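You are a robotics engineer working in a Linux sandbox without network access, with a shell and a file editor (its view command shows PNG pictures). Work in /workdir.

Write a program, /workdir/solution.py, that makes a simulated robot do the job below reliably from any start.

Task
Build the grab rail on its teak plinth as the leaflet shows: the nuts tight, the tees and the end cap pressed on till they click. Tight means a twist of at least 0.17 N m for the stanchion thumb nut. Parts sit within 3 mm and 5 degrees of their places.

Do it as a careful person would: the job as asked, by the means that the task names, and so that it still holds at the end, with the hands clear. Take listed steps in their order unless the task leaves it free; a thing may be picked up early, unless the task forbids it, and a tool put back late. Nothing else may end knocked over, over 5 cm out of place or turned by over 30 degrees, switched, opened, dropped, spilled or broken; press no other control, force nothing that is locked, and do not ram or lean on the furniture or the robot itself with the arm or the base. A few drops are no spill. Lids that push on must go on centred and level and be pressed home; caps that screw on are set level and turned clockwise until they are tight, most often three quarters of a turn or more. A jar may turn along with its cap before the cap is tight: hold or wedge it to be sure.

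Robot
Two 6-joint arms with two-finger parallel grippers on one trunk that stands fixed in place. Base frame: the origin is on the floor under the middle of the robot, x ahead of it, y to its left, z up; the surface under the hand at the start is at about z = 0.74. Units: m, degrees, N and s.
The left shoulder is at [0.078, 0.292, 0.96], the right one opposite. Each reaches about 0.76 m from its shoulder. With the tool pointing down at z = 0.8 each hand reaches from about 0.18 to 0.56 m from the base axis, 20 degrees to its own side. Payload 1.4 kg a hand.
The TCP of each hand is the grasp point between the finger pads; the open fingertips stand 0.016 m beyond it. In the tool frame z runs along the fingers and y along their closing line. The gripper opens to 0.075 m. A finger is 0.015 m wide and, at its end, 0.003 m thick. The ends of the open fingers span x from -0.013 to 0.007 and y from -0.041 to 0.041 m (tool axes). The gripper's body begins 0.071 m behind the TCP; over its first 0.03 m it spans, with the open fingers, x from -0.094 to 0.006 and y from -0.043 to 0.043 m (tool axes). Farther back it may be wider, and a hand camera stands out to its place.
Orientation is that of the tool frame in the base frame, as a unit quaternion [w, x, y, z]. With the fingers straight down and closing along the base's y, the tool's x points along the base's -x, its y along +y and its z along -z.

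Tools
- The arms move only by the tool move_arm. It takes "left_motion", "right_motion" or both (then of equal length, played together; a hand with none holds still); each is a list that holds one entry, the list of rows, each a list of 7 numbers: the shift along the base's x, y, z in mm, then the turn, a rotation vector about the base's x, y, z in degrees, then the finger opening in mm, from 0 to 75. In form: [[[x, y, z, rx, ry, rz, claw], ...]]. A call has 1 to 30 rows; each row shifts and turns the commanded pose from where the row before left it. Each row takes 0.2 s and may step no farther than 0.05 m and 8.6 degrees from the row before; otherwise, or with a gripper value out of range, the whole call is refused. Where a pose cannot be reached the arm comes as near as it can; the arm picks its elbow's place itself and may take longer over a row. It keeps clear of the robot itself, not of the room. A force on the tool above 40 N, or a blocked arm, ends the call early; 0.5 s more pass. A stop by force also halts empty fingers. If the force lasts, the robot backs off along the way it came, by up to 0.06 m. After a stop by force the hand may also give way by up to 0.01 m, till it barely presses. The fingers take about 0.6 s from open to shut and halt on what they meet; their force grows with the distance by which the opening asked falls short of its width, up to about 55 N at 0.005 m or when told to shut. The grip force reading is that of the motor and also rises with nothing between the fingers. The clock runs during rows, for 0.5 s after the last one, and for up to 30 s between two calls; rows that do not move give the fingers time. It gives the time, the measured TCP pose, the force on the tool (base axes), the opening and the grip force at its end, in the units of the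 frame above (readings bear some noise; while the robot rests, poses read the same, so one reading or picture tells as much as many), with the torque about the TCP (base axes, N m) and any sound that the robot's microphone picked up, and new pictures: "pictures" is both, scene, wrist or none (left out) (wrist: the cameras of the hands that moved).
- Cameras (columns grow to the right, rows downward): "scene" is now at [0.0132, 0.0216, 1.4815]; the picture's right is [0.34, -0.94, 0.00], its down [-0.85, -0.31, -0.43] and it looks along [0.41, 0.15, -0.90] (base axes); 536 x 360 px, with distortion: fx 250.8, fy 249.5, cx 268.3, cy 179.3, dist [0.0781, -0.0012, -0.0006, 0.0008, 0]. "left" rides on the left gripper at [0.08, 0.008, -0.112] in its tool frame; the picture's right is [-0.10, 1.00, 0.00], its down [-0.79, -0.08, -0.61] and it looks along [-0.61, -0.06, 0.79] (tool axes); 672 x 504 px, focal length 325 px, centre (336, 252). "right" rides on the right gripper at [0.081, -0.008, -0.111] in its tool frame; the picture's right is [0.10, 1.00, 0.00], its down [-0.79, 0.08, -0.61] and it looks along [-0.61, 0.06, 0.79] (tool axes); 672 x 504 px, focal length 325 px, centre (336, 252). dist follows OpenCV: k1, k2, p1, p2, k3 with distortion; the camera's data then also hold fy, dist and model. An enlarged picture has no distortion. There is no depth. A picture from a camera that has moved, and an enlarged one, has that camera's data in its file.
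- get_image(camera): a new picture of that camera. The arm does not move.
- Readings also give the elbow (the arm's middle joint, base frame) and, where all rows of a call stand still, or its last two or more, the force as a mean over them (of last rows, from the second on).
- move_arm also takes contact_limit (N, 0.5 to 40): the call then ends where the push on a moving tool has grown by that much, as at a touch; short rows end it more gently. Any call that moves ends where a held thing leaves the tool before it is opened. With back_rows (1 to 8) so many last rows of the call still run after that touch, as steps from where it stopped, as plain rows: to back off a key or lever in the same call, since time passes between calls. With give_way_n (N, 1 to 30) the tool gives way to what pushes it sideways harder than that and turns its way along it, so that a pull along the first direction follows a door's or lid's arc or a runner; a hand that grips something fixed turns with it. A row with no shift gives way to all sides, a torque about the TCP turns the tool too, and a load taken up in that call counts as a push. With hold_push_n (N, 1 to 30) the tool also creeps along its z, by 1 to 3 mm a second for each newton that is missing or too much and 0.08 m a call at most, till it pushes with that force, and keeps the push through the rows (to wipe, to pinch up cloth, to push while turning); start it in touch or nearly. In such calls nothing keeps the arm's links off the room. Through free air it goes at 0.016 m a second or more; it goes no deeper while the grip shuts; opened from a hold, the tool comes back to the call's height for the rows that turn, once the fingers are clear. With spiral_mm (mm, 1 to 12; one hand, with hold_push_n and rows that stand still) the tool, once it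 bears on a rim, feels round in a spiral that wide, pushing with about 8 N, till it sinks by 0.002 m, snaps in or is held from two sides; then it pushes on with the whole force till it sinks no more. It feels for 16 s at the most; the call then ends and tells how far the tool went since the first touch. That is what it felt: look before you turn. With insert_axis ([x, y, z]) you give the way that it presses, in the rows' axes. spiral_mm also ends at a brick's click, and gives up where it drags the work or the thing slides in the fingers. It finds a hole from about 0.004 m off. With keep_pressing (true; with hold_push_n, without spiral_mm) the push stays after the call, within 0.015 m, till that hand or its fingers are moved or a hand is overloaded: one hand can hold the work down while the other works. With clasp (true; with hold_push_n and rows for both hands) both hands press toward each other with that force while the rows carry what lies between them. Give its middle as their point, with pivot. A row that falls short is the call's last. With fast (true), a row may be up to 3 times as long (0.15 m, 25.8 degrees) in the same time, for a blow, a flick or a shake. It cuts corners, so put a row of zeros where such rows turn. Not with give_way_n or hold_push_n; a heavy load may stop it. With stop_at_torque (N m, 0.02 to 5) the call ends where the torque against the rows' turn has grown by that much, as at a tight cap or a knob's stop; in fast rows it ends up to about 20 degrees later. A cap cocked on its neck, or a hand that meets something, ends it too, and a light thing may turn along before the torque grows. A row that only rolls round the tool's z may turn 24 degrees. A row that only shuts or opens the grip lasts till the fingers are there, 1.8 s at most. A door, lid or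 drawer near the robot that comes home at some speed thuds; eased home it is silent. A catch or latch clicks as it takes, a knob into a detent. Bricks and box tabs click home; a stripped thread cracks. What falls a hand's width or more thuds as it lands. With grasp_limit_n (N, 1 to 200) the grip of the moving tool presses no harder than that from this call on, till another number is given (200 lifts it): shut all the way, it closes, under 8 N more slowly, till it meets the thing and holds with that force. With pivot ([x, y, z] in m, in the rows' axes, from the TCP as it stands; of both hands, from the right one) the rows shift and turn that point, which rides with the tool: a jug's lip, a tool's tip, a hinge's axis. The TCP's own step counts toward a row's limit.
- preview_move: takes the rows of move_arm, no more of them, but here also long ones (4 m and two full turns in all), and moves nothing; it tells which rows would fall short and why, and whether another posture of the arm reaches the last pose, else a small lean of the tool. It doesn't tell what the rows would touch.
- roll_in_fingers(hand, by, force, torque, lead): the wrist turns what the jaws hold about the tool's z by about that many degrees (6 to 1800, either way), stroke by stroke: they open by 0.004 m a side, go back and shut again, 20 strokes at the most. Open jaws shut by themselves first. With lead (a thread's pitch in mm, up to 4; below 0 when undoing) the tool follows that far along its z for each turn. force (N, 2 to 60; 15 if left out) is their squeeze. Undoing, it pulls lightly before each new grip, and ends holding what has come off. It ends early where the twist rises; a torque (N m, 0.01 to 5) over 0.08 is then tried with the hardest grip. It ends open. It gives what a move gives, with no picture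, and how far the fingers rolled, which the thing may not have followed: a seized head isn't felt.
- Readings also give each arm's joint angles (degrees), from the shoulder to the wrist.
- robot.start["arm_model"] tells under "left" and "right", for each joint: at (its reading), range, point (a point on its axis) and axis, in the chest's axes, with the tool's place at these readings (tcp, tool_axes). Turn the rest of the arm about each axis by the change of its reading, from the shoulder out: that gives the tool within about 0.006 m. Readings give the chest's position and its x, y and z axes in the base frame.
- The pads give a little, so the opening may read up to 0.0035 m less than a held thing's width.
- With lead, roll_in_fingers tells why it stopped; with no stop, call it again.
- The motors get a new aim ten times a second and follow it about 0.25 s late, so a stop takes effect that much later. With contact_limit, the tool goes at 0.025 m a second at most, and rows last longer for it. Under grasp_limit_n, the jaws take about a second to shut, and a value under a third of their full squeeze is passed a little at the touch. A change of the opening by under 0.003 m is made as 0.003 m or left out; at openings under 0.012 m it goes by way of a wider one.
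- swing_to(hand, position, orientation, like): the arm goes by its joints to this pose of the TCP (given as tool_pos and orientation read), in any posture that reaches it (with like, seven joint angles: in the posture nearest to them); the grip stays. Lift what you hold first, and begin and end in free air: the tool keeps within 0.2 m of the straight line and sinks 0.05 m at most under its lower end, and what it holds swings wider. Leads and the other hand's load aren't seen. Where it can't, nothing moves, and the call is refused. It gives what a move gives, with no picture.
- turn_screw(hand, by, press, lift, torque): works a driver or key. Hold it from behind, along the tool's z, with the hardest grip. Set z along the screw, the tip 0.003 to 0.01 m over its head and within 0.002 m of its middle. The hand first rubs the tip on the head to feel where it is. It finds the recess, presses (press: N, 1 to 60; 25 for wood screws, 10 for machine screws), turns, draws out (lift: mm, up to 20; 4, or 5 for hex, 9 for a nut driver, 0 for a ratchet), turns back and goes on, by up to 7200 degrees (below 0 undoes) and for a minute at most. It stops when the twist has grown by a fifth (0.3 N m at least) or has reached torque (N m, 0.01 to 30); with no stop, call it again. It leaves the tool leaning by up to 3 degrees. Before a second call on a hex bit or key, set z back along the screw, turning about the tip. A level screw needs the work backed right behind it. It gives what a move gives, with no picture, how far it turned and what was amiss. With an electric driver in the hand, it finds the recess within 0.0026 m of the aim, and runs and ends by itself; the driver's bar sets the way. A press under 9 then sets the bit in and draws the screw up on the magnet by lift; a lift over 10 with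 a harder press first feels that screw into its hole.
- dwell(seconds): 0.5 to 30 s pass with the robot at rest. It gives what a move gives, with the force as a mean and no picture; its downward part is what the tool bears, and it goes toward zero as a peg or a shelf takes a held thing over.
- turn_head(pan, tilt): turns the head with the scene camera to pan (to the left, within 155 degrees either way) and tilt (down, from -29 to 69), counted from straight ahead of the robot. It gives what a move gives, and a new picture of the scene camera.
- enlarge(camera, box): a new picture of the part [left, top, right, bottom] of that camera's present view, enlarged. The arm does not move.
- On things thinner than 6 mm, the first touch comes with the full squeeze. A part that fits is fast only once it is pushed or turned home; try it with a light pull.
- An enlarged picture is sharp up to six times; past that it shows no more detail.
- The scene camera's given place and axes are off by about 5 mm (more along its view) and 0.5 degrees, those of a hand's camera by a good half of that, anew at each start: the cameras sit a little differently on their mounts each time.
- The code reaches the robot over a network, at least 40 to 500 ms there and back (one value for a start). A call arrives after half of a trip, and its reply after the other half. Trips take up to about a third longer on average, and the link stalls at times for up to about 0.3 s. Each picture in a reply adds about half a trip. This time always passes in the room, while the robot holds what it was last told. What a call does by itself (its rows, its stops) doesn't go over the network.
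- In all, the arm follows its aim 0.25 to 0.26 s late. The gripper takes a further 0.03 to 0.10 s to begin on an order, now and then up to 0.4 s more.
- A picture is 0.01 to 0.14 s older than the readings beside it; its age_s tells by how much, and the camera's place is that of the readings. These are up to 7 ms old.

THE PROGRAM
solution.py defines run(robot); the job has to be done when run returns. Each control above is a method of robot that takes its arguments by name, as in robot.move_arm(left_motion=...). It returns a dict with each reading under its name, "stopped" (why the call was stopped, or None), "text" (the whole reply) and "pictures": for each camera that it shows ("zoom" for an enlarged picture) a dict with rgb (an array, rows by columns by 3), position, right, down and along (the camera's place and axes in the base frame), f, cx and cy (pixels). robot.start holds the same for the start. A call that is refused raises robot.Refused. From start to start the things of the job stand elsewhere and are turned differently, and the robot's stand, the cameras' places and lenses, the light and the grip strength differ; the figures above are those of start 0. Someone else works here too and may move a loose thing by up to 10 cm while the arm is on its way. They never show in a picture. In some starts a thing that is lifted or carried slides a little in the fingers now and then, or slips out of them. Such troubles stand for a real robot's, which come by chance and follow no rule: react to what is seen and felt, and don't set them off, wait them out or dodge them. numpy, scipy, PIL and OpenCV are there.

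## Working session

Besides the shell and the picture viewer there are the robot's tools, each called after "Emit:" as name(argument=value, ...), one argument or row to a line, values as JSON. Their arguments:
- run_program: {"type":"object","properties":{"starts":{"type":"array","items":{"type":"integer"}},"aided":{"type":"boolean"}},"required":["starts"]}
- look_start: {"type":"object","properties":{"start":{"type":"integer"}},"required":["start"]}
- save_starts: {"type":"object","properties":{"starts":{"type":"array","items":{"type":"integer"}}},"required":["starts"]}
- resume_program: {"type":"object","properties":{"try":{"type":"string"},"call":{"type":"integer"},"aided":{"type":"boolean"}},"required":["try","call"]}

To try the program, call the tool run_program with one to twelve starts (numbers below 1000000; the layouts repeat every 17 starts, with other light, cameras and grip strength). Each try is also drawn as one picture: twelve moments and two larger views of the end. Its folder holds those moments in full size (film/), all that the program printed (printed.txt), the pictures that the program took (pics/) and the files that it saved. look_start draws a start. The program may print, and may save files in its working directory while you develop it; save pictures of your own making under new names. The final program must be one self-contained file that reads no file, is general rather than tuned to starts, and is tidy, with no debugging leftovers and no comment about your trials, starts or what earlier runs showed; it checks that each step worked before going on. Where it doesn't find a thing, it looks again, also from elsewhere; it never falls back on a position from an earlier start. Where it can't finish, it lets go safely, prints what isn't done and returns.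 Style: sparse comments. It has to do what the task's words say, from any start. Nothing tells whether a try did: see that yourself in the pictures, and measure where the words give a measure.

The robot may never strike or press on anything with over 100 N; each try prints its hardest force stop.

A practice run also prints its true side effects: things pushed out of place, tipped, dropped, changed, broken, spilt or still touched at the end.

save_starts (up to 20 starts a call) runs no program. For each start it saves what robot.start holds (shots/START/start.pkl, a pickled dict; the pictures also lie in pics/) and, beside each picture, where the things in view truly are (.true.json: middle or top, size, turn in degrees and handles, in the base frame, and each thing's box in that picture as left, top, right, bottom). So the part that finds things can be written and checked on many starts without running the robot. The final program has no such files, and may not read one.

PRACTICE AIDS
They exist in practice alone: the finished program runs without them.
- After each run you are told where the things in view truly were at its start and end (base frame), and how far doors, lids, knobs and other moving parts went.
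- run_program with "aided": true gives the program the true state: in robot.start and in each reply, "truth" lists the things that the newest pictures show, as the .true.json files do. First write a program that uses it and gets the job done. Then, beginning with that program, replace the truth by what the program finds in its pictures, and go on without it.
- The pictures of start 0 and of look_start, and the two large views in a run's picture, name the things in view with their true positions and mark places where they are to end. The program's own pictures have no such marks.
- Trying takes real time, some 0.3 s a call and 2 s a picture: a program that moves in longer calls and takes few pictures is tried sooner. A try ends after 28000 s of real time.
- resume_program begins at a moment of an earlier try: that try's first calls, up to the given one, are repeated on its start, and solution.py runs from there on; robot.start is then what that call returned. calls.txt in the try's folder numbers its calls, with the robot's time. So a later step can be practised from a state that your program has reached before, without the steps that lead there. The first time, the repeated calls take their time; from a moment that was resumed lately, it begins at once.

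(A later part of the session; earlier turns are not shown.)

```bash
cd /workdir && cat src/d_arm.py src/e_world.py
```

```text
# ---------------------------------------------------------------- arms

JOINTS = [0, 1, 3, 4, 5, 6]
UPRIGHT = np.array([0, 0, 90, 90, 90, 0]) * DEG
SMALL = 40 * MM
STIFFNESS = np.array([80, 80, 80, 20, 15, 15])
DEAD_BAND = np.array([0.24, 0.6, 0.42, 0.37, 0.44, 0.34]) * DEG
# Calibration of an arm: joint offsets, joint play, sag under load, camera mount, arm base.
CALIBRATION = np.r_[[0] * 6, np.array([0.2, 0.1, 0.1, 0.1, 0.12, 0.14]) * DEG, np.array([0.03, 0.03, 0.4]) * DEG, [0] * 12]
CALIBRATION_SPREAD = np.r_[[2 * DEG] * 6, [0.08 * DEG] * 6, np.array([0.06, 0.06, 0.3]) * DEG,
                           2 * MM, 2 * MM, 3.5 * MM, [0.3 * DEG] * 3, [1.5 * MM] * 3, [0.2 * DEG] * 3]


def from_quaternion(w, x, y, z):
    return Rotation.from_quat([x, y, z, w]).as_matrix()


class Arm:
    """Kinematics of one arm. Joint angles are those that the motors read; poses are true ones."""

    def __init__(self, name, start):
        model, chest = start['arm_model'][name], np.array(start['chest position'])
        self.name = name
        self.limits = np.radians(model['range'])[JOINTS].T
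        self.set_zero(np.radians(model['at'])[JOINTS], np.array(model['axis'])[JOINTS], np.array(model['point'])[JOINTS] + chest,
                      pose(model['tcp'] + chest, Rotation.from_matrix(np.array(model['tool_axes']).T).as_matrix()))
        self.lens = View(start['pictures'][name])
        self.mount = inv(self.home) @ self.lens.pose
        self.q = self.zero
        home, axes, points = self.chain(UPRIGHT)
        self.set_zero(UPRIGHT, axes, points, home)
        self.calibration = CALIBRATION.copy()
        self.hold()
        self.motion, self.sides, self.lag, self.run_ups = np.zeros(6), np.ones(6), np.zeros(6), 0
        self.claw, self.width = 75.0, start[name + '_width'] / MM
        self.force, self.torque = np.zeros(3), np.zeros(3)
        self.load, self.busy, self.way_out = None, False, EZ
        self.weight, self.weight_at = 0.0, np.zeros(3)

    def hold(self):
        """Takes the present pose for the commanded one, which is about right after a stop."""
        self.aim, self.command, self.in_step = self.q.copy(), self.chain(self.q)[0], False

    def set_zero(self, zero, axes, points, home):
        self.zero, self.axes, self.points, self.home = zero, axes / np.linalg.norm(axes, axis=1)[:, None], points, home
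        self.screws = np.zeros((6, 4, 4))
        for screw, axis, point in zip(self.screws, self.axes, points):
            screw[:3, :3], screw[:3, 3] = np.cross(np.eye(3), axis), np.cross(point, axis)
        self.wrist = np.r_[points[5, :2], points[4, 2]]

    def chain(self, q):
        """Tool pose, joint axes and joint points of an ideal arm."""
        angle = (q - self.zero)[..., None, None]
        steps = np.eye(4) + np.sin(angle) * self.screws + (1 - np.cos(angle)) * (self.screws @ self.screws)
        for i in range(1, 6):
            steps[..., i, :, :] = steps[..., i - 1, :, :] @ steps[..., i, :, :]
        axes = (steps[..., :3, :3] @ self.axes[..., None])[..., 0]
        points = (steps[..., :3, :3] @ self.points[..., None])[..., 0] + steps[..., :3, 3]
        return steps[..., 5, :, :] @ self.home, axes, points

    def jacobian(self, q, point):
        _, axes, points = self.chain(q)
        return np.vstack([np.cross(axes, point - points).T, axes.T])

    def bend(self, q, motion, calibration):
        """True minus read joint angles."""
        T, axes, points = self.chain(q + calibration[:6])
        masses = [(1.3, (points[..., 1, :] + points[..., 2, :]) / 2), (1.0, (points[..., 2, :] + points[..., 3, :]) / 2),
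                  (0.45, points[..., 4, :]), (0.4, points[..., 5, :]), (0.6, points[..., 5, :] + 0.04 * T[..., :3, 2])]
        torque = np.zeros(q.shape)
        for last, (mass, centre) in enumerate(masses, 2):
            arm = centre[..., None, :] - points
            torque[..., :last] += 9.8 * mass * (axes[..., 1] * arm[..., 0] - axes[..., 0] * arm[..., 1])[..., :last]
        sag = np.r_[0, calibration[12:15], calibration[14], 0]
        return calibration[:6] + calibration[6:12] * np.clip(torque / 0.12 - motion, -1, 1) + sag * torque

    def true_chain(self, q, motion=0.0, calibration=None):
        calibration = self.calibration if calibration is None else calibration
        T, _, points = self.chain(q + self.bend(q, motion, calibration))
        base = shift(*self.points[0]) @ twist(calibration[21:]) @ shift(*-self.points[0])
        return base @ T, apply(base, points)

    def tool(self):
        return self.true_chain(self.q, self.motion)[0]

    def camera_mount(self, calibration=None):
        return self.mount @ twist((self.calibration if calibration is None else calibration)[15:21])

    def camera(self, calibration=None):
        return self.true_chain(self.q, self.motion, calibration)[0] @ self.camera_mount(calibration)

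    def solve(self, T, motion=0.0):
        """Joint angles for tool poses; NaN where the arm is too short."""
        T = shift(*self.points[0]) @ inv(twist(self.calibration[21:])) @ shift(*-self.points[0]) @ T @ inv(self.home)
        wrist = T[..., :3, :3] @ self.wrist + T[..., :3, 3] - self.points[0]
        azimuth = np.arctan2(wrist[..., 1], wrist[..., 0])
        rows = (T[..., 0, :3] + 1j * T[..., 1, :3]) * np.exp(-1j * azimuth)[..., None]
        R = np.stack([rows.real, rows.imag, T[..., 2, :3]], -2)
        pitch, lean = np.arctan2(R[..., 0, 2], R[..., 2, 2]), -np.arcsin(np.clip(R[..., 1, 2], -1, 1))
        roll = np.arctan2(R[..., 1, 0], R[..., 1, 1])
        # In the arm's plane, points are complex numbers: height + i * reach.
        shoulder, elbow, knuckle, end = ((p - self.points[0]) @ (1j, 0, 1) for p in (*self.points[1:4], self.wrist))
        span = wrist[..., 2] + 1j * np.hypot(wrist[..., 0], wrist[..., 1]) - (end - knuckle) * np.exp(1j * pitch) - shoulder
        upper, fore = elbow - shoulder, knuckle - elbow
        cosine = (abs(span) ** 2 - abs(upper) ** 2 - abs(fore) ** 2) / (2 * abs(upper) * abs(fore))
        fold = np.arccos(np.where(abs(cosine) < 1, cosine, np.nan)) - np.angle(fore / upper)
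        lift = np.angle(span * np.conj(upper + fore * np.exp(1j * fold)))
        q = UPRIGHT + np.stack([azimuth * self.axes[0, 2], lift, fold, wrap(pitch - lift - fold, 2 * math.pi),
                                lean * self.axes[4, 0], roll * self.axes[5, 2]], -1)
        return q - self.bend(q - self.calibration[:6], motion, self.calibration)

    def room(self, q):
        """Degrees left to the nearest joint limit or to a stretched elbow."""
        low = np.r_[self.limits[0, :2], 17 * DEG, self.limits[0, 3:]]
        return np.nan_to_num(np.minimum(q - low, self.limits[1] - q).min(-1) / DEG, nan=-99)

    def read(self, reply):
        q = np.radians(reply[self.name + '_joint angles'])[JOINTS]
        T = self.chain(q)[0]
        weight = np.repeat([1 / (0.1 * MM), 1 / (0.04 * DEG)], 3)
        J = self.jacobian(q, T[:3, 3]) * weight[:, None]
        error = gap(T, pose(reply[self.name + '_tool_pos'], from_quaternion(*reply[self.name + '_orientation']))) * weight
        self.follow(q + np.linalg.solve(J.T @ J + np.eye(6) / (0.03 * DEG) ** 2, J.T @ error))
        self.width = reply[self.name + '_width'] / MM
        self.force, self.torque = np.array(reply[self.name + '_ft_force']), np.array(reply[self.name + '_ft_torque'])

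    def follow(self, q):
        """Keeps track of the side of its play on which each joint lies."""
        self.motion = np.clip(self.motion + (q - self.q) / np.maximum(self.calibration[6:12], 0.05 * DEG), -1, 1)
        self.q = q

    def middle(self):
        """The angles that give the present pose with each joint in the middle of its play."""
        return self.q + self.bend(self.q, self.motion, self.calibration) - self.bend(self.q, 0.0, self.calibration)

    def lead(self, path):
        """Aims that make the joints follow a path, in spite of friction and play."""
        side, last, sides = np.zeros(6), self.middle(), []
        for q in path:
            side = np.where(np.abs(q - last) > 0.04 * DEG, np.sign(q - last), side)
            last = np.where(np.abs(q - last) > 0.04 * DEG, q, last)
            sides.append(side)
        sides = np.array(sides)
        return np.where(sides == 0, self.q + np.clip(self.aim - self.q, -DEAD_BAND, DEAD_BAND), self.aims(path, sides))

    def aims(self, q, sides):
        aims = q + self.bend(q, 0.0, self.calibration) - self.bend(q, sides, self.calibration) + sides * DEAD_BAND
        if self.load:
            T, axes, points = self.chain(q)
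            lever = (T @ np.r_[self.weight_at, 1])[..., None, :3] - points
            aims += self.weight * np.cross(axes, lever)[..., 2] / STIFFNESS
        return aims

    def steps(self, waypoints, length, angle):
        """Joint waypoints cut into steps of at most this many mm and degrees."""
        path = []
        for a, b in zip(waypoints[:-1], waypoints[1:]):
            T = self.chain(np.linspace(a, b, 9))[0]
            moves = np.array([gap(A, B) for A, B in zip(T[:-1], T[1:])])
            count = max(8 * np.linalg.norm(moves[:, :3], axis=1).max() / (length * MM),
                        8 * np.linalg.norm(moves[:, 3:], axis=1).max() / (angle * DEG), np.abs(b - a).max() / (1.6 * angle * DEG))
            path += list(np.linspace(a, b, math.ceil(count + 1e-6) + 1)[1:])


class Body:
    """The calls to the robot, with both arms' readings and commanded poses kept up to date."""

    def __init__(self, robot):
        self.robot = robot
        self.arms = self.left, self.right = Arm('left', robot.start), Arm('right', robot.start)
        self.heard = ''
        self.heed(robot.start)

    def heed(self, reply):
        for arm in self.arms:
            arm.read(reply)
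        self.heard += ' '.join(line for line in reply['text'].splitlines() if line.startswith(('sound', 'heard')))
        return reply

    def rows(self, arm, aims):
        """Rows in whole tenths of a mm, as the robot takes them, and the commanded pose that they end at."""
        command, rows = arm.command, []
        for T, opening in zip(arm.chain(aims[:, :6])[0], aims[:, 6]):
            step = gap(command, T) / UNITS
            rows.append([*step[:3].round(1), *step[3:].round(2), opening])
            command = moved(command, rows[-1][:6] * UNITS)
        return np.array(rows), command

    def fit_rows(self, aims, stride):
        """Gives the arms' rows an opening, makes them equal in number, and splits those that are too long."""
        count = max(map(len, aims.values()))
        aims = {arm: np.vstack([rows] + [rows[-1]] * (count - len(rows))) for arm, rows in aims.items()}
        aims = {arm: rows if rows.shape[1] > 6 else np.c_[rows, [arm.claw] * count] for arm, rows in aims.items()}
        rows = np.array([self.rows(arm, rows)[0] for arm, rows in aims.items()]) / stride
        size = np.maximum(np.linalg.norm(rows[..., :3], axis=-1) / 48, np.linalg.norm(rows[..., 3:6], axis=-1) / 8.3).max(0)
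        at = np.concatenate([k + np.linspace(0, 1, int(n) + 2)[1:] for k, n in enumerate(size)])
        return {arm: np.array([np.interp(at, np.arange(count + 1), column) for column in np.vstack([[*arm.aim, rows[0, 6]], rows]).T]).T
                for arm, rows in aims.items()}, len(at)

    def play(self, aims, **options):
        """Sends each arm's rows of aims (six angles, perhaps an opening); raises Stopped if the robot ends the call early."""
        aims, count = self.fit_rows(aims, 3 if options.get('fast') else 1)
        for first in range(0, count, 30):
            part = {arm: rows[first:first + 30] for arm, rows in aims.items()}
            sent = {arm: self.rows(arm, rows) for arm, rows in part.items()}
            reply = self.robot.move_arm(**{arm.name + '_motion': [rows.tolist()] for arm, (rows, _) in sent.items()}, **options)
            for arm, rows in part.items():
                arm.claw = rows[-1, 6]
                if not reply['stopped']:
                    for aim in rows[:-1, :6] if np.abs(rows[:, :6] - arm.q).max() > 3 * DEG else []:
                        arm.follow(aim)
                    arm.aim, arm.command = rows[-1, :6], sent[arm][1]
            self.heed(reply)
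            if reply['stopped']:
                for arm in part:
                    arm.hold()
                raise Stopped(reply['stopped'])
        return reply

    def regain_step(self, arm):
        """Makes the commanded pose known again."""
        arm.hold()
        x, y, z, w = Rotation.from_matrix(arm.command[:3, :3]).as_quat()
        self.heed(self.robot.swing_to(hand=arm.name, position=arm.command[:3, 3].tolist(), orientation=[w, x, y, z]))
        arm.in_step = True

    def follow(self, arm, waypoints, length=42, angle=7, rest=0):
        path = arm.steps([arm.middle(), *waypoints], length, angle)
        aims = arm.lead(path)
        return self.play({arm: np.vstack([aims] + [aims[-1]] * rest)})

    def look_at(self, arm, thing, margin=14 * MM):
        """A picture of a thing by a hand's camera; of a small thing, an enlarged one."""
        middle = apply(arm.tool() @ thing.grip if thing is arm.load else thing.pose, thing.shape.middle)
        return self.look(arm, middle, 0.85 * thing.shape.radius + margin) if thing.shape.radius < SMALL else self.look(arm)

    def look(self, arm, point=None, radius=0.0):
        """A picture of a hand's camera, or an enlarged one of all within a radius of a point."""
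        if point is None:
            view = View(self.robot.get_image(camera=arm.name)['pictures'][arm.name])
        else:
            size, point = arm.lens.size, apply(inv(arm.camera()), point)
            half = size * np.clip(arm.lens.f * radius / point[2] / size[1], 1 / 8, 1 / 2)
            centre = np.clip(arm.lens.project(point), half, size - half)
            view = View(self.robot.enlarge(camera=arm.name, box=[*map(int, centre - half), *map(int, centre + half)])['pictures']['zoom'])
        T = view.pose @ inv(arm.mount)
        now = arm.chain(arm.q)[0]
        J = arm.jacobian(arm.q, now[:3, 3])
        arm.follow(arm.q + np.linalg.solve(J.T @ J + 1e-4 * np.eye(6), J.T @ gap(now, T)))
        view.pose = arm.camera()
        return view


# ---------------------------------------------------------------- the things and the room

class Kind:
    """A sort of thing: the ways it can lie, and where fingers may pinch it.

    rests: (pose on a level top, period of its turn there). pinches: (point, axis, width, place between the fingers);
    the fingers close along that axis or, on a round thing, across it."""

    def __init__(self, name, shape, rests, pinches=(), round_=False, squeeze=200, bias=0.15, weight=0.0):
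        self.name, self.shape, self.rests, self.pinches = name, shape, rests, pinches
        self.round, self.squeeze, self.bias, self.weight = round_, squeeze, bias, weight


def lying(height, axis, degrees):
    return shift(z=height * MM) @ turn(axis, degrees)


FLAT = np.eye(4)
KINDS = {kind.name: kind for kind in [
    Kind('plinth', PLINTH, [(FLAT, 180)]),
    Kind('rest', REST, [(FLAT, 180)]),
    Kind('leaflet', LEAFLET, [(FLAT, 180)]),
    Kind('pad', PAD, [(FLAT, 180)], [((x, 0, 4), EY, 42, (0, 13)) for x in (0, -14, 14, -28, 28)]),
    Kind('stanchion', STANCHION, [(FLAT, 180)], [((0, 0, 48), EZ, 22, (-2, 2))], True),
    Kind('nut', NUT, [(FLAT, 0)], [((0, 0, h), EZ, 24.6, (0, z)) for h, z in ((9, 8.5), (9, 11.5), (11, 13))], True, bias=1.5),
    Kind('tee', TEE, [(lying(15, EY, 90), 360), (lying(35, EY, 0), 180)], [((0, 0, 0), EY, 40, (-3, 3)), ((0, 0, -10), EZ, 50, (-3, 3))]),
    Kind('cap', CAP, [(FLAT, 0)], [((0, 0, 9), EZ, 29, (-1, 10))], True, 40),
    Kind('grip', GRIP, [(lying(16, EY, 0), 180)], [((0, y, 0), EY, 32, (-2, 5)) for y in (-25, -12, -36, 0, 12, 25, 36)], True, 20),
    Kind('tube', TUBE, [(lying(12.5, EX, 0.7), 360)], [((0, y, 0), EY, 22, (-2, 7)) for y in (-112, -100, -124, -88, -136, -76, -64)], True, bias=0.5, weight=3.7),
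]}


class Thing:
    """A thing on the table, in a hand (grip: its pose in the tool frame) or on the plinth (seat: its pose there)."""

    def __init__(self, name, T):
        self.name, self.kind, self.shape = name, KINDS[name], KINDS[name].shape
        self.pose, self.grip, self.seat, self.share = T, None, None, 0.0

    @property
    def middle(self):
        return apply(self.pose, self.shape.middle)


class Grasp:
    """A tool pose in a thing's frame; drawn back by over, the fingertips are clear of the thing."""

    def __init__(self, tool, width, cost, over=0.0):
        self.tool, self.width, self.cost, self.over = tool, width, cost, over
        self.opening = min(75, width + 15)


def pointing(closing, pitch=0.0):
    """Tool orientation with the fingers closing along a level line; pitch leans the hand toward its camera's side."""
    return turn(EZ, heading(closing) - 90) @ turn(EY, 180 - pitch)


def grasps(kind, T):
    """The ways to pinch a thing that lies at T. The fingers close level, or rolled a little about a lying round thing."""
    floor, top = np.sort(apply(T, kind.shape.points)[:, 2])[[0, -1]]
    found = []
    for rank, (point, axis, width, (x, z)) in enumerate(kind.pinches):
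        axis = T[:3, :3] @ axis
        if kind.round and abs(axis[2]) > 0.95:
            lines = [(rot(EZ * a * DEG) @ EY, 0) for a in range(0, 360, 10)]
        elif abs(axis[2]) > 0.3:
            lines = []
        elif kind.round:
            lines = [(side * np.cross(axis, EZ), roll) for side in SIDES for roll in range(-30, 31, 10)]
        else:
            lines = [(side * axis, 0) for side in SIDES]
        for (line, roll), pitch in itertools.product(lines, (*range(-40, 41, 5), 44, 47, 50, 52, 54, 55.5)):
            tool = shift(*apply(T, np.multiply(point, MM))) @ turn(axis, roll) @ pointing(line, pitch) @ shift(-x * MM, 0, -z * MM)
            tool[2, 3] += max(0, floor + 1.0 * MM - apply(tool, FINGERTIPS)[:, 2].min())
            over = (top + 7 * MM - apply(tool, FINGERTIPS)[:, 2].min()) / -tool[2, 2]
            found.append(Grasp(inv(T) @ tool, width, (pitch / 25) ** 2 + (roll / 15) ** 2 + kind.bias * rank, over))
    return found


def hand_parts(arm, claw):
    """The shapes of a hand and their poses in its tool frame."""
    return ([(shape, shift(y=side * claw / 2 * MM)) for shape, side in zip(FINGERS, SIDES)]
            + [(PALM, FLAT), (LENS, arm.mount)])


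def link_points(points):
    """The middles of balls that cover an arm, whose forearm begins with a bracket that stands out from the elbow."""
    shoulder, elbow, knuckle = (points[..., k:k + 1, :] for k in (1, 2, 3))
    side = np.cross(elbow - shoulder, knuckle - elbow)
    side /= np.linalg.norm(side, axis=-1, keepdims=True)
    out = np.cross(knuckle - elbow, side)
    bend = elbow + 0.057 * (knuckle - elbow) + 0.231 * out
    return np.concatenate([(shoulder + elbow) / 2, elbow, bend + 0.04 * out + np.array([[-25 * MM], [25 * MM]]) * side,
                           bend + (knuckle - bend) * np.linspace(0.2, 1, 5)[:, None], points[..., 4:6, :]], -2)


class World:
    def __init__(self, arms):
        self.arms, self.things, self.clutter = arms, [], []
        self.corner = np.array([0.22, 0.34])
        # How far from where the head sees things the hands find them.
        self.skew = np.zeros(3)

    def all(self, name):
        return [thing for thing in self.things if thing.name == name]

    def one(self, name):
        if not self.all(name):
            raise Missing(f'no {name} is to be seen')
        return self.all(name)[0]

    @property
    def plinth(self):
        return self.one('plinth')

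    def mounted(self):
        return [thing for thing in self.things if thing.seat is not None]

    def settle(self):
        """Moves what is mounted with the plinth, and what is held with its hand."""
        for thing in self.mounted():
            thing.pose = self.plinth.pose @ thing.seat
        for arm in self.arms:
            if arm.load:
                arm.load.pose = arm.tool() @ arm.load.grip

    def obstacles(self, arm, skip=(), alone=False):
        """Shapes, poses and the room to leave round them."""
        self.settle()
        found = [(ROBOT_PLATE, FLAT, 6 * MM), (ROBOT_MAST, FLAT, 6 * MM), (STAIR, shift(*self.corner, TABLE), 12 * MM)]
        found += [(thing.shape, thing.pose, 10 * MM if thing.name == 'leaflet' else 0.0)
                  for thing in self.things if thing is not arm.load and thing not in skip]
        found += [(shape, shift(*self.skew), 3 * MM) for shape in self.clutter]
        for other in self.arms:
            if other is not arm and not alone:
                found += self.arm_shapes(other, other.q, other.claw)
        return found

    def arm_shapes(self, arm, q, claw):
        tool, points = arm.true_chain(q)
        return ([(shape, tool @ T, 6 * MM) for shape, T in hand_parts(arm, claw)]
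                + [(BALL, pose(point), 0.0) for point in link_points(points)])

    def clearance(self, arm, q, claw, obstacles, load=None, most=30 * MM):
        """For rows of joint angles, the least distance from the arm and its load (shape, grip) to anything; with no claw, fingers aside."""
        tool, points = arm.true_chain(np.atleast_2d(q))
        parts = (hand_parts(arm, 0)[2:] if claw is None else hand_parts(arm, claw)) + ([load] if load else [])
        skin = np.vstack([apply(T, shape.skin) for shape, T in parts])
        links = link_points(points)
        P = np.concatenate([skin @ tool[:, :3, :3].transpose(0, 2, 1) + tool[:, None, :3, 3], links], 1)
        radius = np.concatenate([np.full(len(shape.skin), 3 * MM if shape in (PALM, LENS) else 0) for shape, _ in parts]
                                + [np.full(links.shape[1], 48 * MM)])
        least = np.minimum(P[..., 2] - TABLE - radius, most)
        low, high = P.min(1), P.max(1)
        for shape, T, room in obstacles:
            corners = apply(T, box(*zip(shape.low / MM, shape.high / MM)))
            a, b = corners.min(0) - room - most, corners.max(0) + room + most
            rows = np.flatnonzero(np.all((high > a - 48 * MM) & (low < b + 48 * MM), 1))
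            row, column = np.nonzero(np.all((P[rows] + radius[:, None] > a) & (P[rows] - radius[:, None] < b), -1))
            if len(row):
                row = rows[row]
                near = apply(inv(T), P[row, column])
                distance = np.min([solid.distance(near) for solid in shape.solids], 0) - room - radius[column]
                least[row, column] = np.minimum(least[row, column], distance)
        # The robot keeps its hands off its own plate by the poses that it reads.
        read, skin = arm.chain(np.atleast_2d(q))[0], np.vstack([apply(arm.mount, LENS.points), PALM.skin[::3]])
        plate = ROBOT_PLATE.solids[0].distance(skin @ read[:, :3, :3].transpose(0, 2, 1) + read[:, None, :3, 3])
        return np.minimum(least.min(1), plate.min(1) - 4 * MM)

    def route(self, arm, goal, margin=14 * MM):
        """Joint waypoints to the goal that keep clear of everything, as low as that allows."""
        start, obstacles = arm.middle(), self.obstacles(arm)
        load = (arm.load.shape, arm.load.grip) if arm.load else None
        claw = arm.width if arm.load else max(arm.claw, arm.width)
        ends = self.clearance(arm, [start, goal], claw, obstacles, load) - 1.5 * MM

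        def raised(q, height):
            up = arm.solve(shift(z=height) @ arm.true_chain(q)[0])
            return np.clip(up if up[2] > 20 * DEG else q - np.eye(6)[1] * height / 0.6, arm.limits[0] + 4 * DEG, arm.limits[1] - 4 * DEG)

        def detours():
            yield []
            for height in np.array([25, 50, 75, 105, 140, 190]) * MM:
                level = max(arm.true_chain(q)[0][2, 3] for q in (start, goal))
                rise = [level + height - arm.true_chain(q)[0][2, 3] - 25 * MM for q in (start, goal)]
                yield [raised(q, h) for q, h in zip((start, goal), rise) if h > 5 * MM]
            random = np.random.default_rng(0)
            for trial in range(600):
                up = [raised(q, random.uniform(0, 0.1)) if trial % 3 else q + random.normal(size=6) * 6 * DEG for q in (start, goal)]
                via = (up[0] + up[1]) / 2 + (np.array([0, -12, -5, 0, 0, 0]) + random.normal(size=6) * (8 + trial / 15)) * DEG
                vias = [via] if trial % 2 else [np.r_[via[:5], q[5]] for q in up]
                yield [q for q in (up[0], *vias, up[1]) if arm.room(q) > 2]

        for detour in detours():
            waypoints = [start, *detour, goal]
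            if np.isnan(waypoints).any():
                continue
            path = np.vstack([start, arm.steps(waypoints, 14, 4)])
            run = np.r_[0, np.cumsum(np.linalg.norm(np.diff(arm.chain(path)[0][:, :3, 3], axis=0), axis=1))]
            need = np.minimum(margin, np.minimum(ends[0] + 0.2 * run, ends[1] + 0.2 * (run[-1] - run)))
            if all((self.clearance(arm, path[k::4], claw, obstacles, load) >= need[k::4]).all() for k in (2, 0, 1, 3) if len(path) > k):
                return waypoints[1:]
        if margin > 6 * MM:
            return self.route(arm, goal, 5 * MM)
        raise Failed(f'no clear way for the {arm.name} arm')
```

```bash
cd /workdir && cat src/f_sight.py src/f_survey.py
```

```text
# ---------------------------------------------------------------- seeing with the hands

def spread(shift_mm, height_mm, tilt_deg, turn_deg):
    return np.array([shift_mm * MM, shift_mm * MM, height_mm * MM, tilt_deg * DEG, tilt_deg * DEG, turn_deg * DEG])


def level_frame(T, shape):
    """A frame in a thing's middle with the base's axes."""
    return pose(apply(T, shape.middle))


def turned(T, shape, degrees):
    middle = level_frame(T, shape)
    return middle @ turn(EZ, degrees) @ inv(middle) @ T


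def resting(kind, T):
    """The way of lying that is nearest to a pose, and the period of its turn."""
    return max(kind.rests, key=lambda rest: rest[0][2, :3] @ T[2, :3])


def settled(kind, T):
    """The pose into which a thing falls that is set down a little tipped."""
    rest = resting(kind, T)[0]
    R = rot(np.cross(T[:3, :3] @ rest[2, :3], EZ)) @ T[:3, :3]
    corner = min(kind.shape.points, key=lambda point: T[2, :3] @ point)
    return pose(apply(T, corner) - R @ corner, R) if T[2, :3] @ rest[2, :3] < 0.9999 else T


def fullest(fits):
    """The fit with the most edge points found and the fewest missed; the first where they are about equal."""
    return max(fits, key=lambda fit: fit.count * (1.5 - 0.5 / max(fit.share, 0.1)) + (fit is fits[0]))


class Calibrator:
    """A Kalman filter over both arms' calibration and the plinth's place, fed with views of the plinth."""

    def __init__(self, arms):
        self.arms, self.views = arms, {arm: 0 for arm in arms}
        self.place = np.zeros(3)
        self.covariance = np.diag(np.r_[CALIBRATION_SPREAD, CALIBRATION_SPREAD, 0, 0, 0] ** 2)

    def forget_place(self, T, shift_mm, turn_deg):
        self.place = np.r_[T[:2, 3], heading(T[:3, 0]) * DEG]
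        self.covariance[-3:], self.covariance[:, -3:] = 0, 0
        self.loosen(shift_mm, turn_deg)

    def loosen(self, shift_mm, turn_deg):
        self.covariance[-3:, -3:] += np.diag(np.array([shift_mm * MM, shift_mm * MM, turn_deg * DEG]) ** 2)

    def update(self, arm, fit, fingers=False):
        """Takes in a view of the plinth, or of the hand's own fingers; gives their most likely pose in that camera."""
        size = len(CALIBRATION)
        own = np.r_[np.arange(size) + size * self.arms.index(arm), -3, -2, -1]
        prior = np.r_[self.arms[0].calibration, self.arms[1].calibration, self.place]

        def error(x):
            seen = inv(arm.camera_mount(x[:size])) if fingers else inv(arm.camera(x[:size])) @ pose((*x[-3:-1], TABLE), rot(EZ * x[-1]))
            E = inv(fit.seen) @ seen
            return np.r_[E[:3, 3], rotvec(E[:3, :3])]

        state = prior
        for _ in range(3 if self.views[arm] < 3 else 1):
            e = error(state[own])
            H = np.zeros((6, len(prior)))
            H[:, own] = np.array([(error(state[own] + d) - e) / 1e-5 for d in np.eye(len(own)) * 1e-5]).T
            joints = H[:, own[:6]]
            noise = fit.covariance + joints @ joints.T * (0.08 * DEG) ** 2 + np.diag(spread(0.4, 0.4, 0.12, 0.08) ** 2)
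            surprise = -e - H @ (prior - state)
            if self.views[arm] >= 3 and surprise @ np.linalg.solve(H @ self.covariance @ H.T + noise, surprise) > 30:
                self.loosen(50, 20)
                noise = 4 * noise
            total = H @ self.covariance @ H.T + noise
            gain = np.linalg.solve(total, H @ self.covariance).T
            state = prior + gain @ surprise
        self.covariance = self.covariance - gain @ H @ self.covariance
        self.arms[0].calibration, self.arms[1].calibration, self.place = state[:size], state[size:-3], state[-3:]
        self.views[arm] += not fingers
        return fit.seen @ twist(-fit.covariance @ np.linalg.solve(total, surprise))

    def plinth(self):
        return pose((*self.place[:2], TABLE), rot(EZ * self.place[2]))


class Sight:
    """Measures things in the hand cameras' pictures."""

    def __init__(self, body, world):
        self.body, self.world, self.calibrator = body, world, Calibrator(body.arms)

    def blockers(self, skip):
        self.world.settle()
        found = [(thing.shape, thing.pose, (-0.5 if thing.name in ('plinth', 'rest') or thing.seat is not None else 1.5) * MM)
                 for thing in self.world.things if thing not in skip]
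        for arm in self.body.arms:
            found += [(shape, arm.tool() @ T, 2 * MM) for shape, T in hand_parts(arm, arm.width)[:3]]
        return found + [(ROBOT_PLATE, FLAT, 5 * MM)]

    def fingers(self, arm, view):
        """Learns how the camera sits on the hand."""
        parts = [(shape, shift(y=side * arm.width / 2 * MM)) for shape, side in zip(FINGER_LOOKS, SIDES)]
        fit = fullest([Fit(view, arm.tool(), parts, spread(7, 7, 1.2, 1.2), reaches) for reaches in ((2.5, 1.5, 1), (8, 5, 2.5, 1.5, 1))])
        if fit.share > 0.5:
            self.calibrator.update(arm, fit, fingers=True)
            view.pose = arm.camera()
        note('   fingers', fit.share, arm.calibration[15:21] / UNITS)

    def plinth(self, arm, view, reach=25 * MM, learn=True):
        """Measures the plinth with all that is mounted on it, searching within reach if it is not where it was.

        Unless it is to learn from it, it only places the view by the plinth."""
        plinth, mounted = self.world.plinth, self.world.mounted()
        blockers, frame = self.blockers([plinth, *mounted]), self.calibrator.plinth()
        parts = [(PLINTH, FLAT)] + [(thing.shape, thing.seat) for thing in mounted]
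        rough = self.calibrator.views.get(arm, 0) < 3
        spreads = spread(15, 10, 3, 4) if rough else spread(6, 2.5, 0.6, 2)
        fit = None if rough else Fit(view, frame, parts, spreads, (5, 3, 1.5, 1), blockers)
        if rough or fit.share < 0.62:
            frame = slide(view, assembled(parts), [frame @ turn(EZ, a) for a in np.arange(-5, 6, 2.5)], reach, blockers)[0][1]
            other = Fit(view, frame, parts, spreads, (25, 16, 10, 6, 4, 2.5, 1.5, 1) if rough else (8, 4, 2.5, 1.5, 1), blockers)
            fit = other if rough or other.share > fit.share else fit
        if fit.share < (0.42 if fit.count > 120 else 0.5) or fit.count < 30:
            return False
        if not learn:
            view.pose = plinth.pose @ inv(fit.seen)
            return True
        seen = self.calibrator.update(arm, fit)
        view.pose = arm.camera()
        plinth.pose = view.pose @ seen
        self.world.settle()
        return True

    def locate(self, view, thing, shapes, poses, reach, spreads):
        """Searches for a thing in its looks within reach of these poses; gives its pose, or None."""
        blockers, fits = self.blockers([thing]), []
        for shape in shapes:
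            for _, T in slide(view, shape, poses, reach, blockers)[:2] + [(0, thing.pose)]:
                frame = level_frame(T, shape)
                fit = Fit(view, frame, [(shape, inv(frame) @ T)], spreads, (3, 2, 1.2, 0.8, 0.4), blockers)
                fits.append((fit.share, fit.count, fit.pose @ inv(frame) @ T))
        share, count, T = max(fits, key=lambda item: item[0])
        return T if share > 0.4 and count > 12 else None

    def loose(self, view, thing, reach, turn_deg):
        """Measures a thing that lies about where it is thought to."""
        period, step = resting(thing.kind, thing.pose)[1], min(10, 2.5 * MM / thing.shape.radius / DEG)
        count = int(min(turn_deg, period / 2) / step)
        poses = [turned(thing.pose, thing.shape, step * k) for k in range(-count, count + 1)]
        shapes = dict(nut=(NUT, PALE_NUT), tube=TUBE_LOOKS).get(thing.name, [thing.shape])
        T = self.locate(view, thing, shapes, poses, reach, spread(4, 1.5, 0.4, 6 if period else 1e-3))
        if T is not None:
            # The tube's ends hardly show from so near.
            thing.pose = T @ shift(y=(inv(T) @ thing.pose)[1, 3] * (thing.name == 'tube'))
        return T is not None

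    def seated(self, view, thing, offsets=((0, 0, 0),)):
        """Measures a mounted thing, trying these offsets (mm) from its seat; gives its pose on the plinth, or None."""
        shape, blockers, plinth = thing.shape, self.blockers([thing]), self.world.plinth.pose
        fits = []
        for offset in offsets:
            T = plinth @ shift(*np.multiply(offset, MM)) @ thing.seat
            frame = level_frame(T, shape)
            fit = Fit(view, frame, [(shape, inv(frame) @ T)], spread(0.8, 2, 1, 1e-3 if thing.name == 'nut' else 3), (2.5, 1.5, 0.8, 0.4), blockers)
            fits.append((fit.share, fit.count, inv(plinth) @ fit.pose @ inv(frame) @ T))
        share, count, T = max(fits, key=lambda item: item[0])
        return T if share > 0.5 and count > 8 else None

    def held(self, arm, view):
        """Measures how a thing sits in the fingers, where it may have slid or turned. The tube only shows that from the side."""
        thing, tool = arm.load, arm.tool()
        if thing.name == 'tube':
            return True
        frame, blockers = tool @ shift(z=6 * MM), self.blockers([thing])
        part = [(thing.shape, inv(frame) @ tool @ thing.grip)]
        small = thing.shape.radius < 30 * MM
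        spreads = np.array([3 * MM, 1.5 * MM, 1.5 * MM, 0.7 * DEG, (1 if small else 2.5) * DEG, (0.5 if small else 2) * DEG])
        fit = Fit(view, frame, part, spreads, (3, 1.5, 0.8, 0.4), blockers)
        if (kept := fit.share) < thing.share - 0.06:
            slips = [shift(x * MM, 0, z * MM) @ turn(EY, tip) for x, z, tip in itertools.product((-5, 0, 5), (0, 5, 10), (0, -9, 9))]
            for slip in slips[::3] if small else slips:
                other = Fit(view, frame @ slip, part, spreads * (1, 1, 2, 1, 2, 2), (6, 4, 2.5, 1.5, 0.8, 0.4), blockers)
                fit = other if other.share > max(fit.share + 0.03, kept + 0.1) and other.count > 0.7 * fit.count else fit
                if fit.share > thing.share:
                    break
        if fit.share < 0.5 or fit.count < 8:
            return False
        thing.grip, thing.share = inv(tool) @ fit.pose @ part[0][1], fit.share
        self.world.settle()
        return True

    def watched(self, arm, view):
        """Measures the tip of the tube in one hand against the left tee, in an enlarged picture of the other.

        From above it tells how far to the side the tip is; from the side, how high and how far on."""
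        tube, tee = arm.load, max(self.world.all('tee'), key=lambda tee: tee.pose[1, 3])
        fit = Fit(view, tee.pose, [(TEE, FLAT)], spread(0.7, 0.7, 0.3, 1.5), (3, 1.5, 0.8, 0.4), self.blockers([tee]))
        if fit.share > 0.5:
            view.pose = shift(*gap(fit.pose, tee.pose)[:3]) @ view.pose
        frame, blockers = pose(apply(tube.pose, (0, -240 * MM, 0)), self.world.plinth.pose[:3, :3]), self.blockers([tube])
        seat, eye = inv(frame) @ tube.pose, apply(inv(frame), view.pose[:3, 3])

        def best(shape, starts, spreads):
            return fullest([Fit(view, start, [(shape, seat)], np.maximum(spreads, 0.01) * UNITS, (3, 1.5, 0.8, 0.4), blockers) for start in starts])

        if abs(eye[0]) < 0.5 * eye[2]:
            fit = best(TUBE, [frame @ shift(x * MM) for x in (0, -3, 3, -6, 6, -9, 9)], (3, 0, 1, 0, 0, 0.4))
        else:
            fit = best(TUBE, [frame], (0, 0, 3, 2, 0, 0))
            if fit.share < 0.62:
                tips = [shift(y=130 * MM) @ turn(EX, tip) @ shift(y=-130 * MM) for tip in np.arange(-12, 12.1, 1.5)]
                fit = best(TUBE, [frame @ tip for tip in tips], (0, 0, 3, 2, 0, 0))
            tip = best(TUBE_TIP, [fit.pose @ seat @ shift(y=y * MM) @ inv(seat) for y in sorted(range(-24, 25, 4), key=abs)], (0, 3, 1, 0, 0, 0))
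            fit = best(TUBE, [tip.pose if tip.share > 0.4 else fit.pose], (0, 2, 2, 1, 0, 0))
        if fit.share < 0.42 or fit.count < 15:
            return False
        tube.grip = inv(arm.tool()) @ fit.pose @ seat
        self.world.settle()
        return True

    def in_tees(self, view, tube):
        """Measures where the head of the tube lies that is in the tees."""
        T = self.locate(view, tube, [TUBE_HEAD], [turned(tube.pose, TUBE_HEAD, yaw) for yaw in (0, -3, 3)], 22 * MM, spread(4, 2.5, 0.4, 1))
        if T is not None:
            tube.pose, tube.seat = T, inv(self.world.plinth.pose) @ T
        return T is not None

    def grip_offset(self, view):
        """How far (mm) the leather's middle lies from that between the tees; None if its two ends do not show."""
        rail, along = inv(view.pose) @ self.world.plinth.pose @ shift(z=RAIL_HEIGHT * MM), np.arange(-92, 92.1, 0.25)
        toward = inv(rail)[:3, 3] * (1, 0, 1)
        lines = np.array([rot(EY * a * DEG) @ toward * 16 / norm(toward) + np.outer(along, EY) for a in range(-20, 21, 5)])
        red, green, _ = view.sample(view.project(apply(rail, lines * MM))).mean(0).T + 8
        warmth = np.log(red / green)
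        leather, steel = np.median(warmth[np.abs(along) < 70]), np.median(warmth[np.abs(along) > 83])
        bare = along[(warmth < (leather + steel) / 2) & (np.abs(along) > 66)]
        ends = np.array([bare[bare < 0].max(initial=-99), bare[bare > 0].min(initial=99)])
        note('grip ends', ends, '%.2f %.2f' % (leather, steel))
        return ends.mean() if leather > steel + 0.1 and abs(ends[1] - ends[0] - 152) < 4 else None


# ---------------------------------------------------------------- seeing with the head

AREA = np.array([[0.14, -0.53], [0.92, 0.55]])
TILES = [box(x, y, (TABLE / MM,)) for x in ((130, 450), (440, 930)) for y in ((-540, -170), (-190, 200), (180, 560))]
# For each sort: how many there are, its colour, the width of its stoutest part (mm) and the least area that shows (mm2).
LOOKS = {'pad': (2, 'dark', 33, 1500), 'stanchion': (2, 'grey', 23, 1800), 'tube': (1, 'grey', 13, 2600), 'grip': (1, 'warm', 23, 2000),
         'nut': (4, 'gold', 11, 150), 'tee': (2, 'grey', 13, 600), 'cap': (1, 'dark', 17, 400)}


def disc(size):
    return cv2.getStructuringElement(cv2.MORPH_ELLIPSE, (size, size))


def blobs(mask, close, open_, least):
    """The patches of a mask as lists of pixels, largest first."""
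    mask = cv2.morphologyEx(mask.astype(np.uint8), cv2.MORPH_CLOSE, disc(close))
    _, labels, stats, _ = cv2.connectedComponentsWithStats(cv2.morphologyEx(mask, cv2.MORPH_OPEN, disc(open_)))
    return [np.nonzero(labels == k) for k in 1 + np.argsort(-stats[1:, 4]) if stats[k, 4] >= least]


def scene_views(robot, pan, regions):
    """The scene camera's whole picture, and enlarged ones that show these sets of points."""
    whole, views = View(robot.turn_head(pan=pan, tilt=58)['pictures']['scene']), []
    for points in regions:
        uv = np.clip(whole.project(apply(inv(whole.pose), points)), 0, whole.size)
        views.append(View(robot.enlarge(camera='scene', box=[*map(int, uv.min(0)), *map(math.ceil, uv.max(0))])['pictures']['zoom']))
    return whole, views


class Survey:
    """Finds the table, the things on it and what else is in the way, in pictures of the scene camera."""

    def __init__(self, whole, views, world):
        for view in views:
            uv = np.stack(np.meshgrid(np.arange(0, view.size[0], 8), np.arange(0, view.size[1], 8)), -1)
            view.rgb *= np.median((whole.sample((uv - view.centre) / view.f * whole.f + whole.centre) + 3) / (view.sample(uv) + 3), (0, 1))
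        self.true_up(views)
        self.top = top = overhead(views, *AREA, TABLE + 10 * MM)
        self.eye, self.things = top.pose[:3, 3], []
        self.hidden = [(ROBOT_PLATE, FLAT, 3 * MM)] + [(shape, T, 5 * MM) for arm in world.arms for shape, T, _ in world.arm_shapes(arm, arm.q, arm.claw)]
        self.hidden += [(arm.load.shape, arm.load.pose, 5 * MM) for arm in world.arms if arm.load]
        self.open = top.valid.copy()
        for shape, T, _ in self.hidden:
            self.open &= ~self.cover(shape, T, 4 if shape is ROBOT_PLATE else 8)
        self.sort_colours()
        self.corner = self.find_corner()
        x, y = np.moveaxis(top.places[..., :2] - self.corner, -1, 0)
        self.open &= (x > -12 * MM) & (y < 12 * MM) & (x < 0.69)
        self.find_plinth(world.mounted())
        self.find_leaflet()
        self.find_parts('tube')
        self.find_parts('grip')
        self.find_rest()
        for name in ('pad', 'stanchion', 'nut', 'tee', 'cap'):
            self.find_parts(name)
        self.open &= (x > 12 * MM) & (y < -12 * MM)
        self.clutter = [self.prism(patch) for patch in blobs(self.open & ~self.colour['table'], 9, 13, 500) if self.has_edges(patch)]

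    @staticmethod
    def true_up(views):
        """Turns the camera so that the dark plate of the robot itself shows where it is."""
        front, half, height = ROBOT_PLATE.high
        top = overhead(views, (front - 0.025, -half - 0.025), (front + 0.02, half + 0.025), height)
        grey = np.log(cv2.GaussianBlur(top.rgb, (0, 0), 1).mean(-1) + 20)
        ahead = np.median([np.diff(np.median(band, 0))[5:].argmax() + 5.5 - 25 for band in np.array_split(grey[130:-130], 9)])
        sides = [np.diff(np.median(strip[:45, 3:12], 1)).argmin() + 0.5 - 25 for strip in (grey, grey[::-1])]
        eye, edge = top.pose[:3, 3], np.array([front, 0, height])
        seen = edge + np.array([ahead, (sides[1] - sides[0]) / 2 if abs(sum(sides)) < 12 else 0, 0]) * MM - eye
        for view in views:
            view.pose[:3, :3] = rot(np.cross(seen, edge - eye) / norm(seen) ** 2) @ view.pose[:3, :3]

    def cover(self, shape, T, grow=3):
        """The pixels that a shape covers, grown by so many."""
        mask = np.zeros(self.top.valid.shape, np.uint8)
        for solid in shape.solids:
            uv = self.top.project(apply(inv(self.top.pose) @ T, solid.points))
            hull = cv2.convexHull(np.clip(uv, -5000, 5000).round().astype(np.int32))
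            cv2.fillConvexPoly(mask, hull, 1)
            cv2.polylines(mask, [hull], True, 1, 2 * grow + 1)
        return mask > 0

    def sort_colours(self):
        """Colours are judged against that of the green table top."""
        red, green, blue = np.moveaxis(np.log(cv2.GaussianBlur(self.top.rgb, (0, 0), 1.2) + 8), -1, 0)
        tint = np.stack([red - green, blue - green, green])
        pallor = (tint[0] + np.maximum(tint[1], np.median(tint[1]) - 0.15))
        low, high = np.percentile(pallor[self.open], (6, 22))
        u, v, w = tint - np.median(tint[:, self.open & (pallor > low) & (pallor < high)], 1)[:, None, None]
        grey = (u + v > 0.11) & (u > 0.03) & (u < 0.27) & (v > -0.02) & (v < 0.24)
        gold = (v < -0.2 - 0.6 * u) & (u > 0.05)
        gold |= (cv2.dilate(cv2.erode(np.uint8(gold), disc(3)), disc(41)) > 0) & (u > 0.05) & (u < 0.25) & (v < 0.12) & (w > 0.1)
        self.colour = dict(table=np.hypot(u, v) < 0.075, grey=grey, dark=grey & (w < -0.5), white=grey & (w > -0.1), gold=gold,
                           warm=(u > 0.35) & ~gold, wood=(u > 0.23) & ~gold)

    def find_corner(self):
        """The table's near left corner; where the robot hides the near edge, the far one tells."""
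        table = cv2.erode(np.uint8(self.colour['table'] & self.open), disc(5))
        if table.sum() < 50000:
            raise Missing('the table is not to be seen')
        near, far = self.on_level((0, np.flatnonzero(table.sum(0) > 120)[[0, -1]]), TABLE)[:, 0] + (3 * MM, 2 * MM)
        left = self.on_level((np.flatnonzero(table.sum(1) > 120)[:1], 0), TABLE)[0, 1] + 2 * MM
        return np.array([near if near > 0.205 or far > 0.9 else far - 0.715, left])

    def on_level(self, pixels, height):
        rays = self.top.places[pixels] - self.eye
        return self.eye + rays * (height - self.eye[2]) / rays[:, 2:]

    def match(self, shape, poses, reach):
        """The best of these poses of a shape, slid and fitted to the picture, with the share of its outline that shows."""
        blockers = self.hidden + [(thing.shape, thing.pose, -0.5 * MM) for thing in self.things]
        fits = []
        for _, T in slide(self.top, shape, poses, reach, blockers)[:3]:
            frame = level_frame(T, shape)
            fit = Fit(self.top, frame, [(shape, inv(frame) @ T)], spread(4, 4, 0.01, 6), (5, 3, 2, 1.5), blockers)
            ray = fit.pose[:3, 3] - self.eye
            fits.append((fit.share, shift(*ray * (frame - fit.pose)[2, 3] / ray[2]) @ fit.pose @ inv(frame) @ T))
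        return max(fits, key=lambda item: item[0])

    def shoulder(self, T):
        """How much the tube's look changes along it where the shoulder of its head would be."""
        uv = self.top.project(apply(inv(self.top.pose) @ T, box(np.arange(-14, 15), (-5, -3.5, 3.5, 5), (0,))))
        return np.abs(np.einsum('ijk,j', np.log(self.top.sample(uv.reshape(-1, 4, 2)) + 8), (-1, -1, 1, 1))).mean()

    def keep(self, name, T):
        if name == 'tube' and T[2, 3] < TABLE + 0.06:
            note('   part', 'head', [self.shoulder(X) for X in (T, turned(T, TUBE, 180))])
            T = max(T, turned(T, TUBE, 180), key=lambda T: self.shoulder(T) * (1 + 0.15 * T[1, 1]))
        self.things.append(Thing(name, T))
        self.open &= ~self.cover(KINDS[name].shape, T, 7 if name == 'leaflet' else 3)

    def find_plinth(self, mounted):
        patches = blobs(self.colour['warm'] & self.open, 7, 45, 4000)
        for patch in sorted(patches, key=lambda patch: patch[1].mean())[:2]:
            middle = self.on_level(patch, TABLE + PLINTH_TOP * MM).mean(0)
            share, T = self.match(assembled([(PLINTH, FLAT)] + [(thing.shape, thing.seat) for thing in mounted]),
                                  [pose((*middle[:2], TABLE)) @ turn(EZ, a) for a in range(-40, 41, 2)], 55 * MM)
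            note('   part', 'plinth', [share])
            if share > 0.3:
                self.keep('plinth', T)
                for thing in mounted:
                    self.keep(thing.name, T @ thing.seat)
                    self.things[-1].seat = thing.seat
                # Things may also lie on the plinth.
                free = self.cover(Shape([Solid(box((-68, 68), (-136, 136), (22, 23)))]), T, 0) & (~self.colour['wood'] | self.colour['gold'])
                for shape, seat in [(Shape(PLINTH.solids[1:]), FLAT), (ROBOT_PLATE, inv(T))] + [(thing.shape, thing.seat) for thing in mounted]:
                    free &= ~self.cover(shape, T @ seat, 4)
                self.open |= free
                return
        raise Missing('the plinth is not to be seen')

    def find_leaflet(self):
        for patch in blobs(self.colour['white'] & self.open, 25, 31, 20000)[:1]:
            P = self.on_level(patch, TABLE)
            corner = P[np.argmin(P[:, 0] - 0.6 * P[:, 1])]
            share, T = self.match(LEAFLET, [pose(corner) @ turn(EZ, a) @ shift(0.096, -0.21) for a in np.arange(-21, 22, 1.5)], 30 * MM)
            if share > 0.4:
                self.keep('leaflet', T)

    def find_rest(self):
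        wood = self.colour['wood'] & self.open
        for thing in self.things:
            if thing.name in ('tube', 'grip') and thing.pose[2, 3] > TABLE + 20 * MM and thing.seat is None:
                wood |= self.cover(thing.shape, thing.pose)
        for patch in blobs(wood, 21, 45, 5000)[:1]:
            share, T = self.match(REST, [pose(self.on_level(patch, TABLE).mean(0)) @ turn(EZ, a) for a in range(-40, 41, 2)], 35 * MM)
            if share > 0.35:
                self.keep('rest', T)

    def support(self, name, patch):
        """The height of what a thing lies on: the plinth, the wooden rest or the table."""
        x, y, _ = np.abs(apply(inv(self.things[0].pose), self.on_level(patch, TABLE + 30 * MM).mean(0)))
        if x < 72 * MM and y < 140 * MM:
            return TABLE + PLINTH_TOP * MM
        beside = np.zeros(self.open.shape, np.uint8)
        beside[patch] = 1
        beside = (cv2.dilate(beside, disc(25)) > beside) & self.open
        if name in ('tube', 'grip') and self.colour['wood'][beside].mean() > 0.2:
            return TABLE + (11.5 if name == 'tube' else 13) * MM
        return TABLE

    def find_parts(self, name):
        kind, (count, colour, width, least) = KINDS[name], LOOKS[name]
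        for _ in range(2):
            found = []
            if sum(thing.name == name for thing in self.things) < count:
                for patch in blobs(self.colour[colour] & self.open, 9 if colour == 'grey' else 5, width, least)[:10]:
                    found += self.try_patch(kind, patch)
            if found: note('   part', name, sorted(round(f[0], 2) for f in found)[::-1])
            found = [T for score, T in sorted(found, key=lambda item: -item[0]) if score > 0.25]
            for T in found:
                same = [thing for thing in self.things if thing.name == name]
                if len(same) < count and all(norm(thing.middle - apply(T, kind.shape.middle)) > 22 * MM for thing in same):
                    self.keep(name, T)
            if not found:
                break

    def try_patch(self, kind, patch):
        """Scores and poses of a thing that may account for a patch, one for each way it can lie."""
        shape, P = kind.shape, self.on_level(patch, TABLE + 15 * MM)
        extent = np.linalg.norm(P - P.mean(0), axis=1).max()
        if not 0.4 * shape.radius < extent < 2.5 * shape.radius + 40 * MM or P[:, 1].mean() < self.corner[1] - 0.9:
            return []
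        floor, step, found = self.support(kind.name, patch), min(12, 4 * MM / shape.radius / DEG), []
        mask, lengthwise = self.colour[LOOKS[kind.name][1]] & self.open, np.linalg.svd(P - P.mean(0), full_matrices=False)[2][0]
        for rest, period in kind.rests:
            middle = apply(rest, shape.middle)
            place = self.on_level(patch, floor + middle[2]).mean(0) - middle[2] * EZ
            poses = [pose(place) @ turn(EZ, a) @ shift(*-middle[:2]) @ rest for a in np.arange(0, period + 1e-6, step)]
            poses = [T for T in poses if kind.name != 'tube' or abs(T[:3, 1] @ lengthwise) > 0.98]
            reach = min(60 * MM, 8 * MM + max(0.35 * shape.radius, extent - 0.6 * shape.radius))
            share, T = self.match(PALE_NUT if shape is NUT else shape, poses, reach)
            inside = self.cover(shape, T, 0) & ~self.cover(ROBOT_PLATE, FLAT)
            filled = (mask[inside].sum() + (~self.colour['table'] & self.open)[inside].sum()) / (2 * inside.sum() + 1)
            found.append((share * filled * (1 - mask[self.cover(shape, T, 7) & ~self.cover(shape, T, 2)].mean()) ** 2, T))
        return found

    def has_edges(self, patch):
        """Glare on the table has none."""
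        mask = np.zeros(self.open.shape, np.uint8)
        mask[patch] = 1
        border = (mask > cv2.erode(mask, disc(3))) & (cv2.erode(np.uint8(self.open), disc(13)) > 0)
        slope = np.hypot(*np.gradient(np.log(cv2.GaussianBlur(self.top.rgb, (0, 0), 1.2) + 8), axis=(0, 1))).max(-1)
        return not border.any() or np.median(cv2.dilate(np.float32(slope * self.open), disc(11))[border]) > 0.035

    def prism(self, patch):
        """An unknown thing as an obstacle; one that is large and white is taken for a tall card."""
        P = self.on_level(patch, TABLE + 15 * MM)[:, :2]
        hull = cv2.convexHull(P.astype(np.float32))[:, 0]
        tall = self.colour['white'][patch].sum() > 5000 and P[:, 0].max() > self.corner[0] + 0.45
        return Shape([Solid([(*point, TABLE + z) for point in cv2.approxPolyDP(hull, 2 * MM, True)[:, 0] for z in (0, 0.27 if tall else 0.04)])])
```

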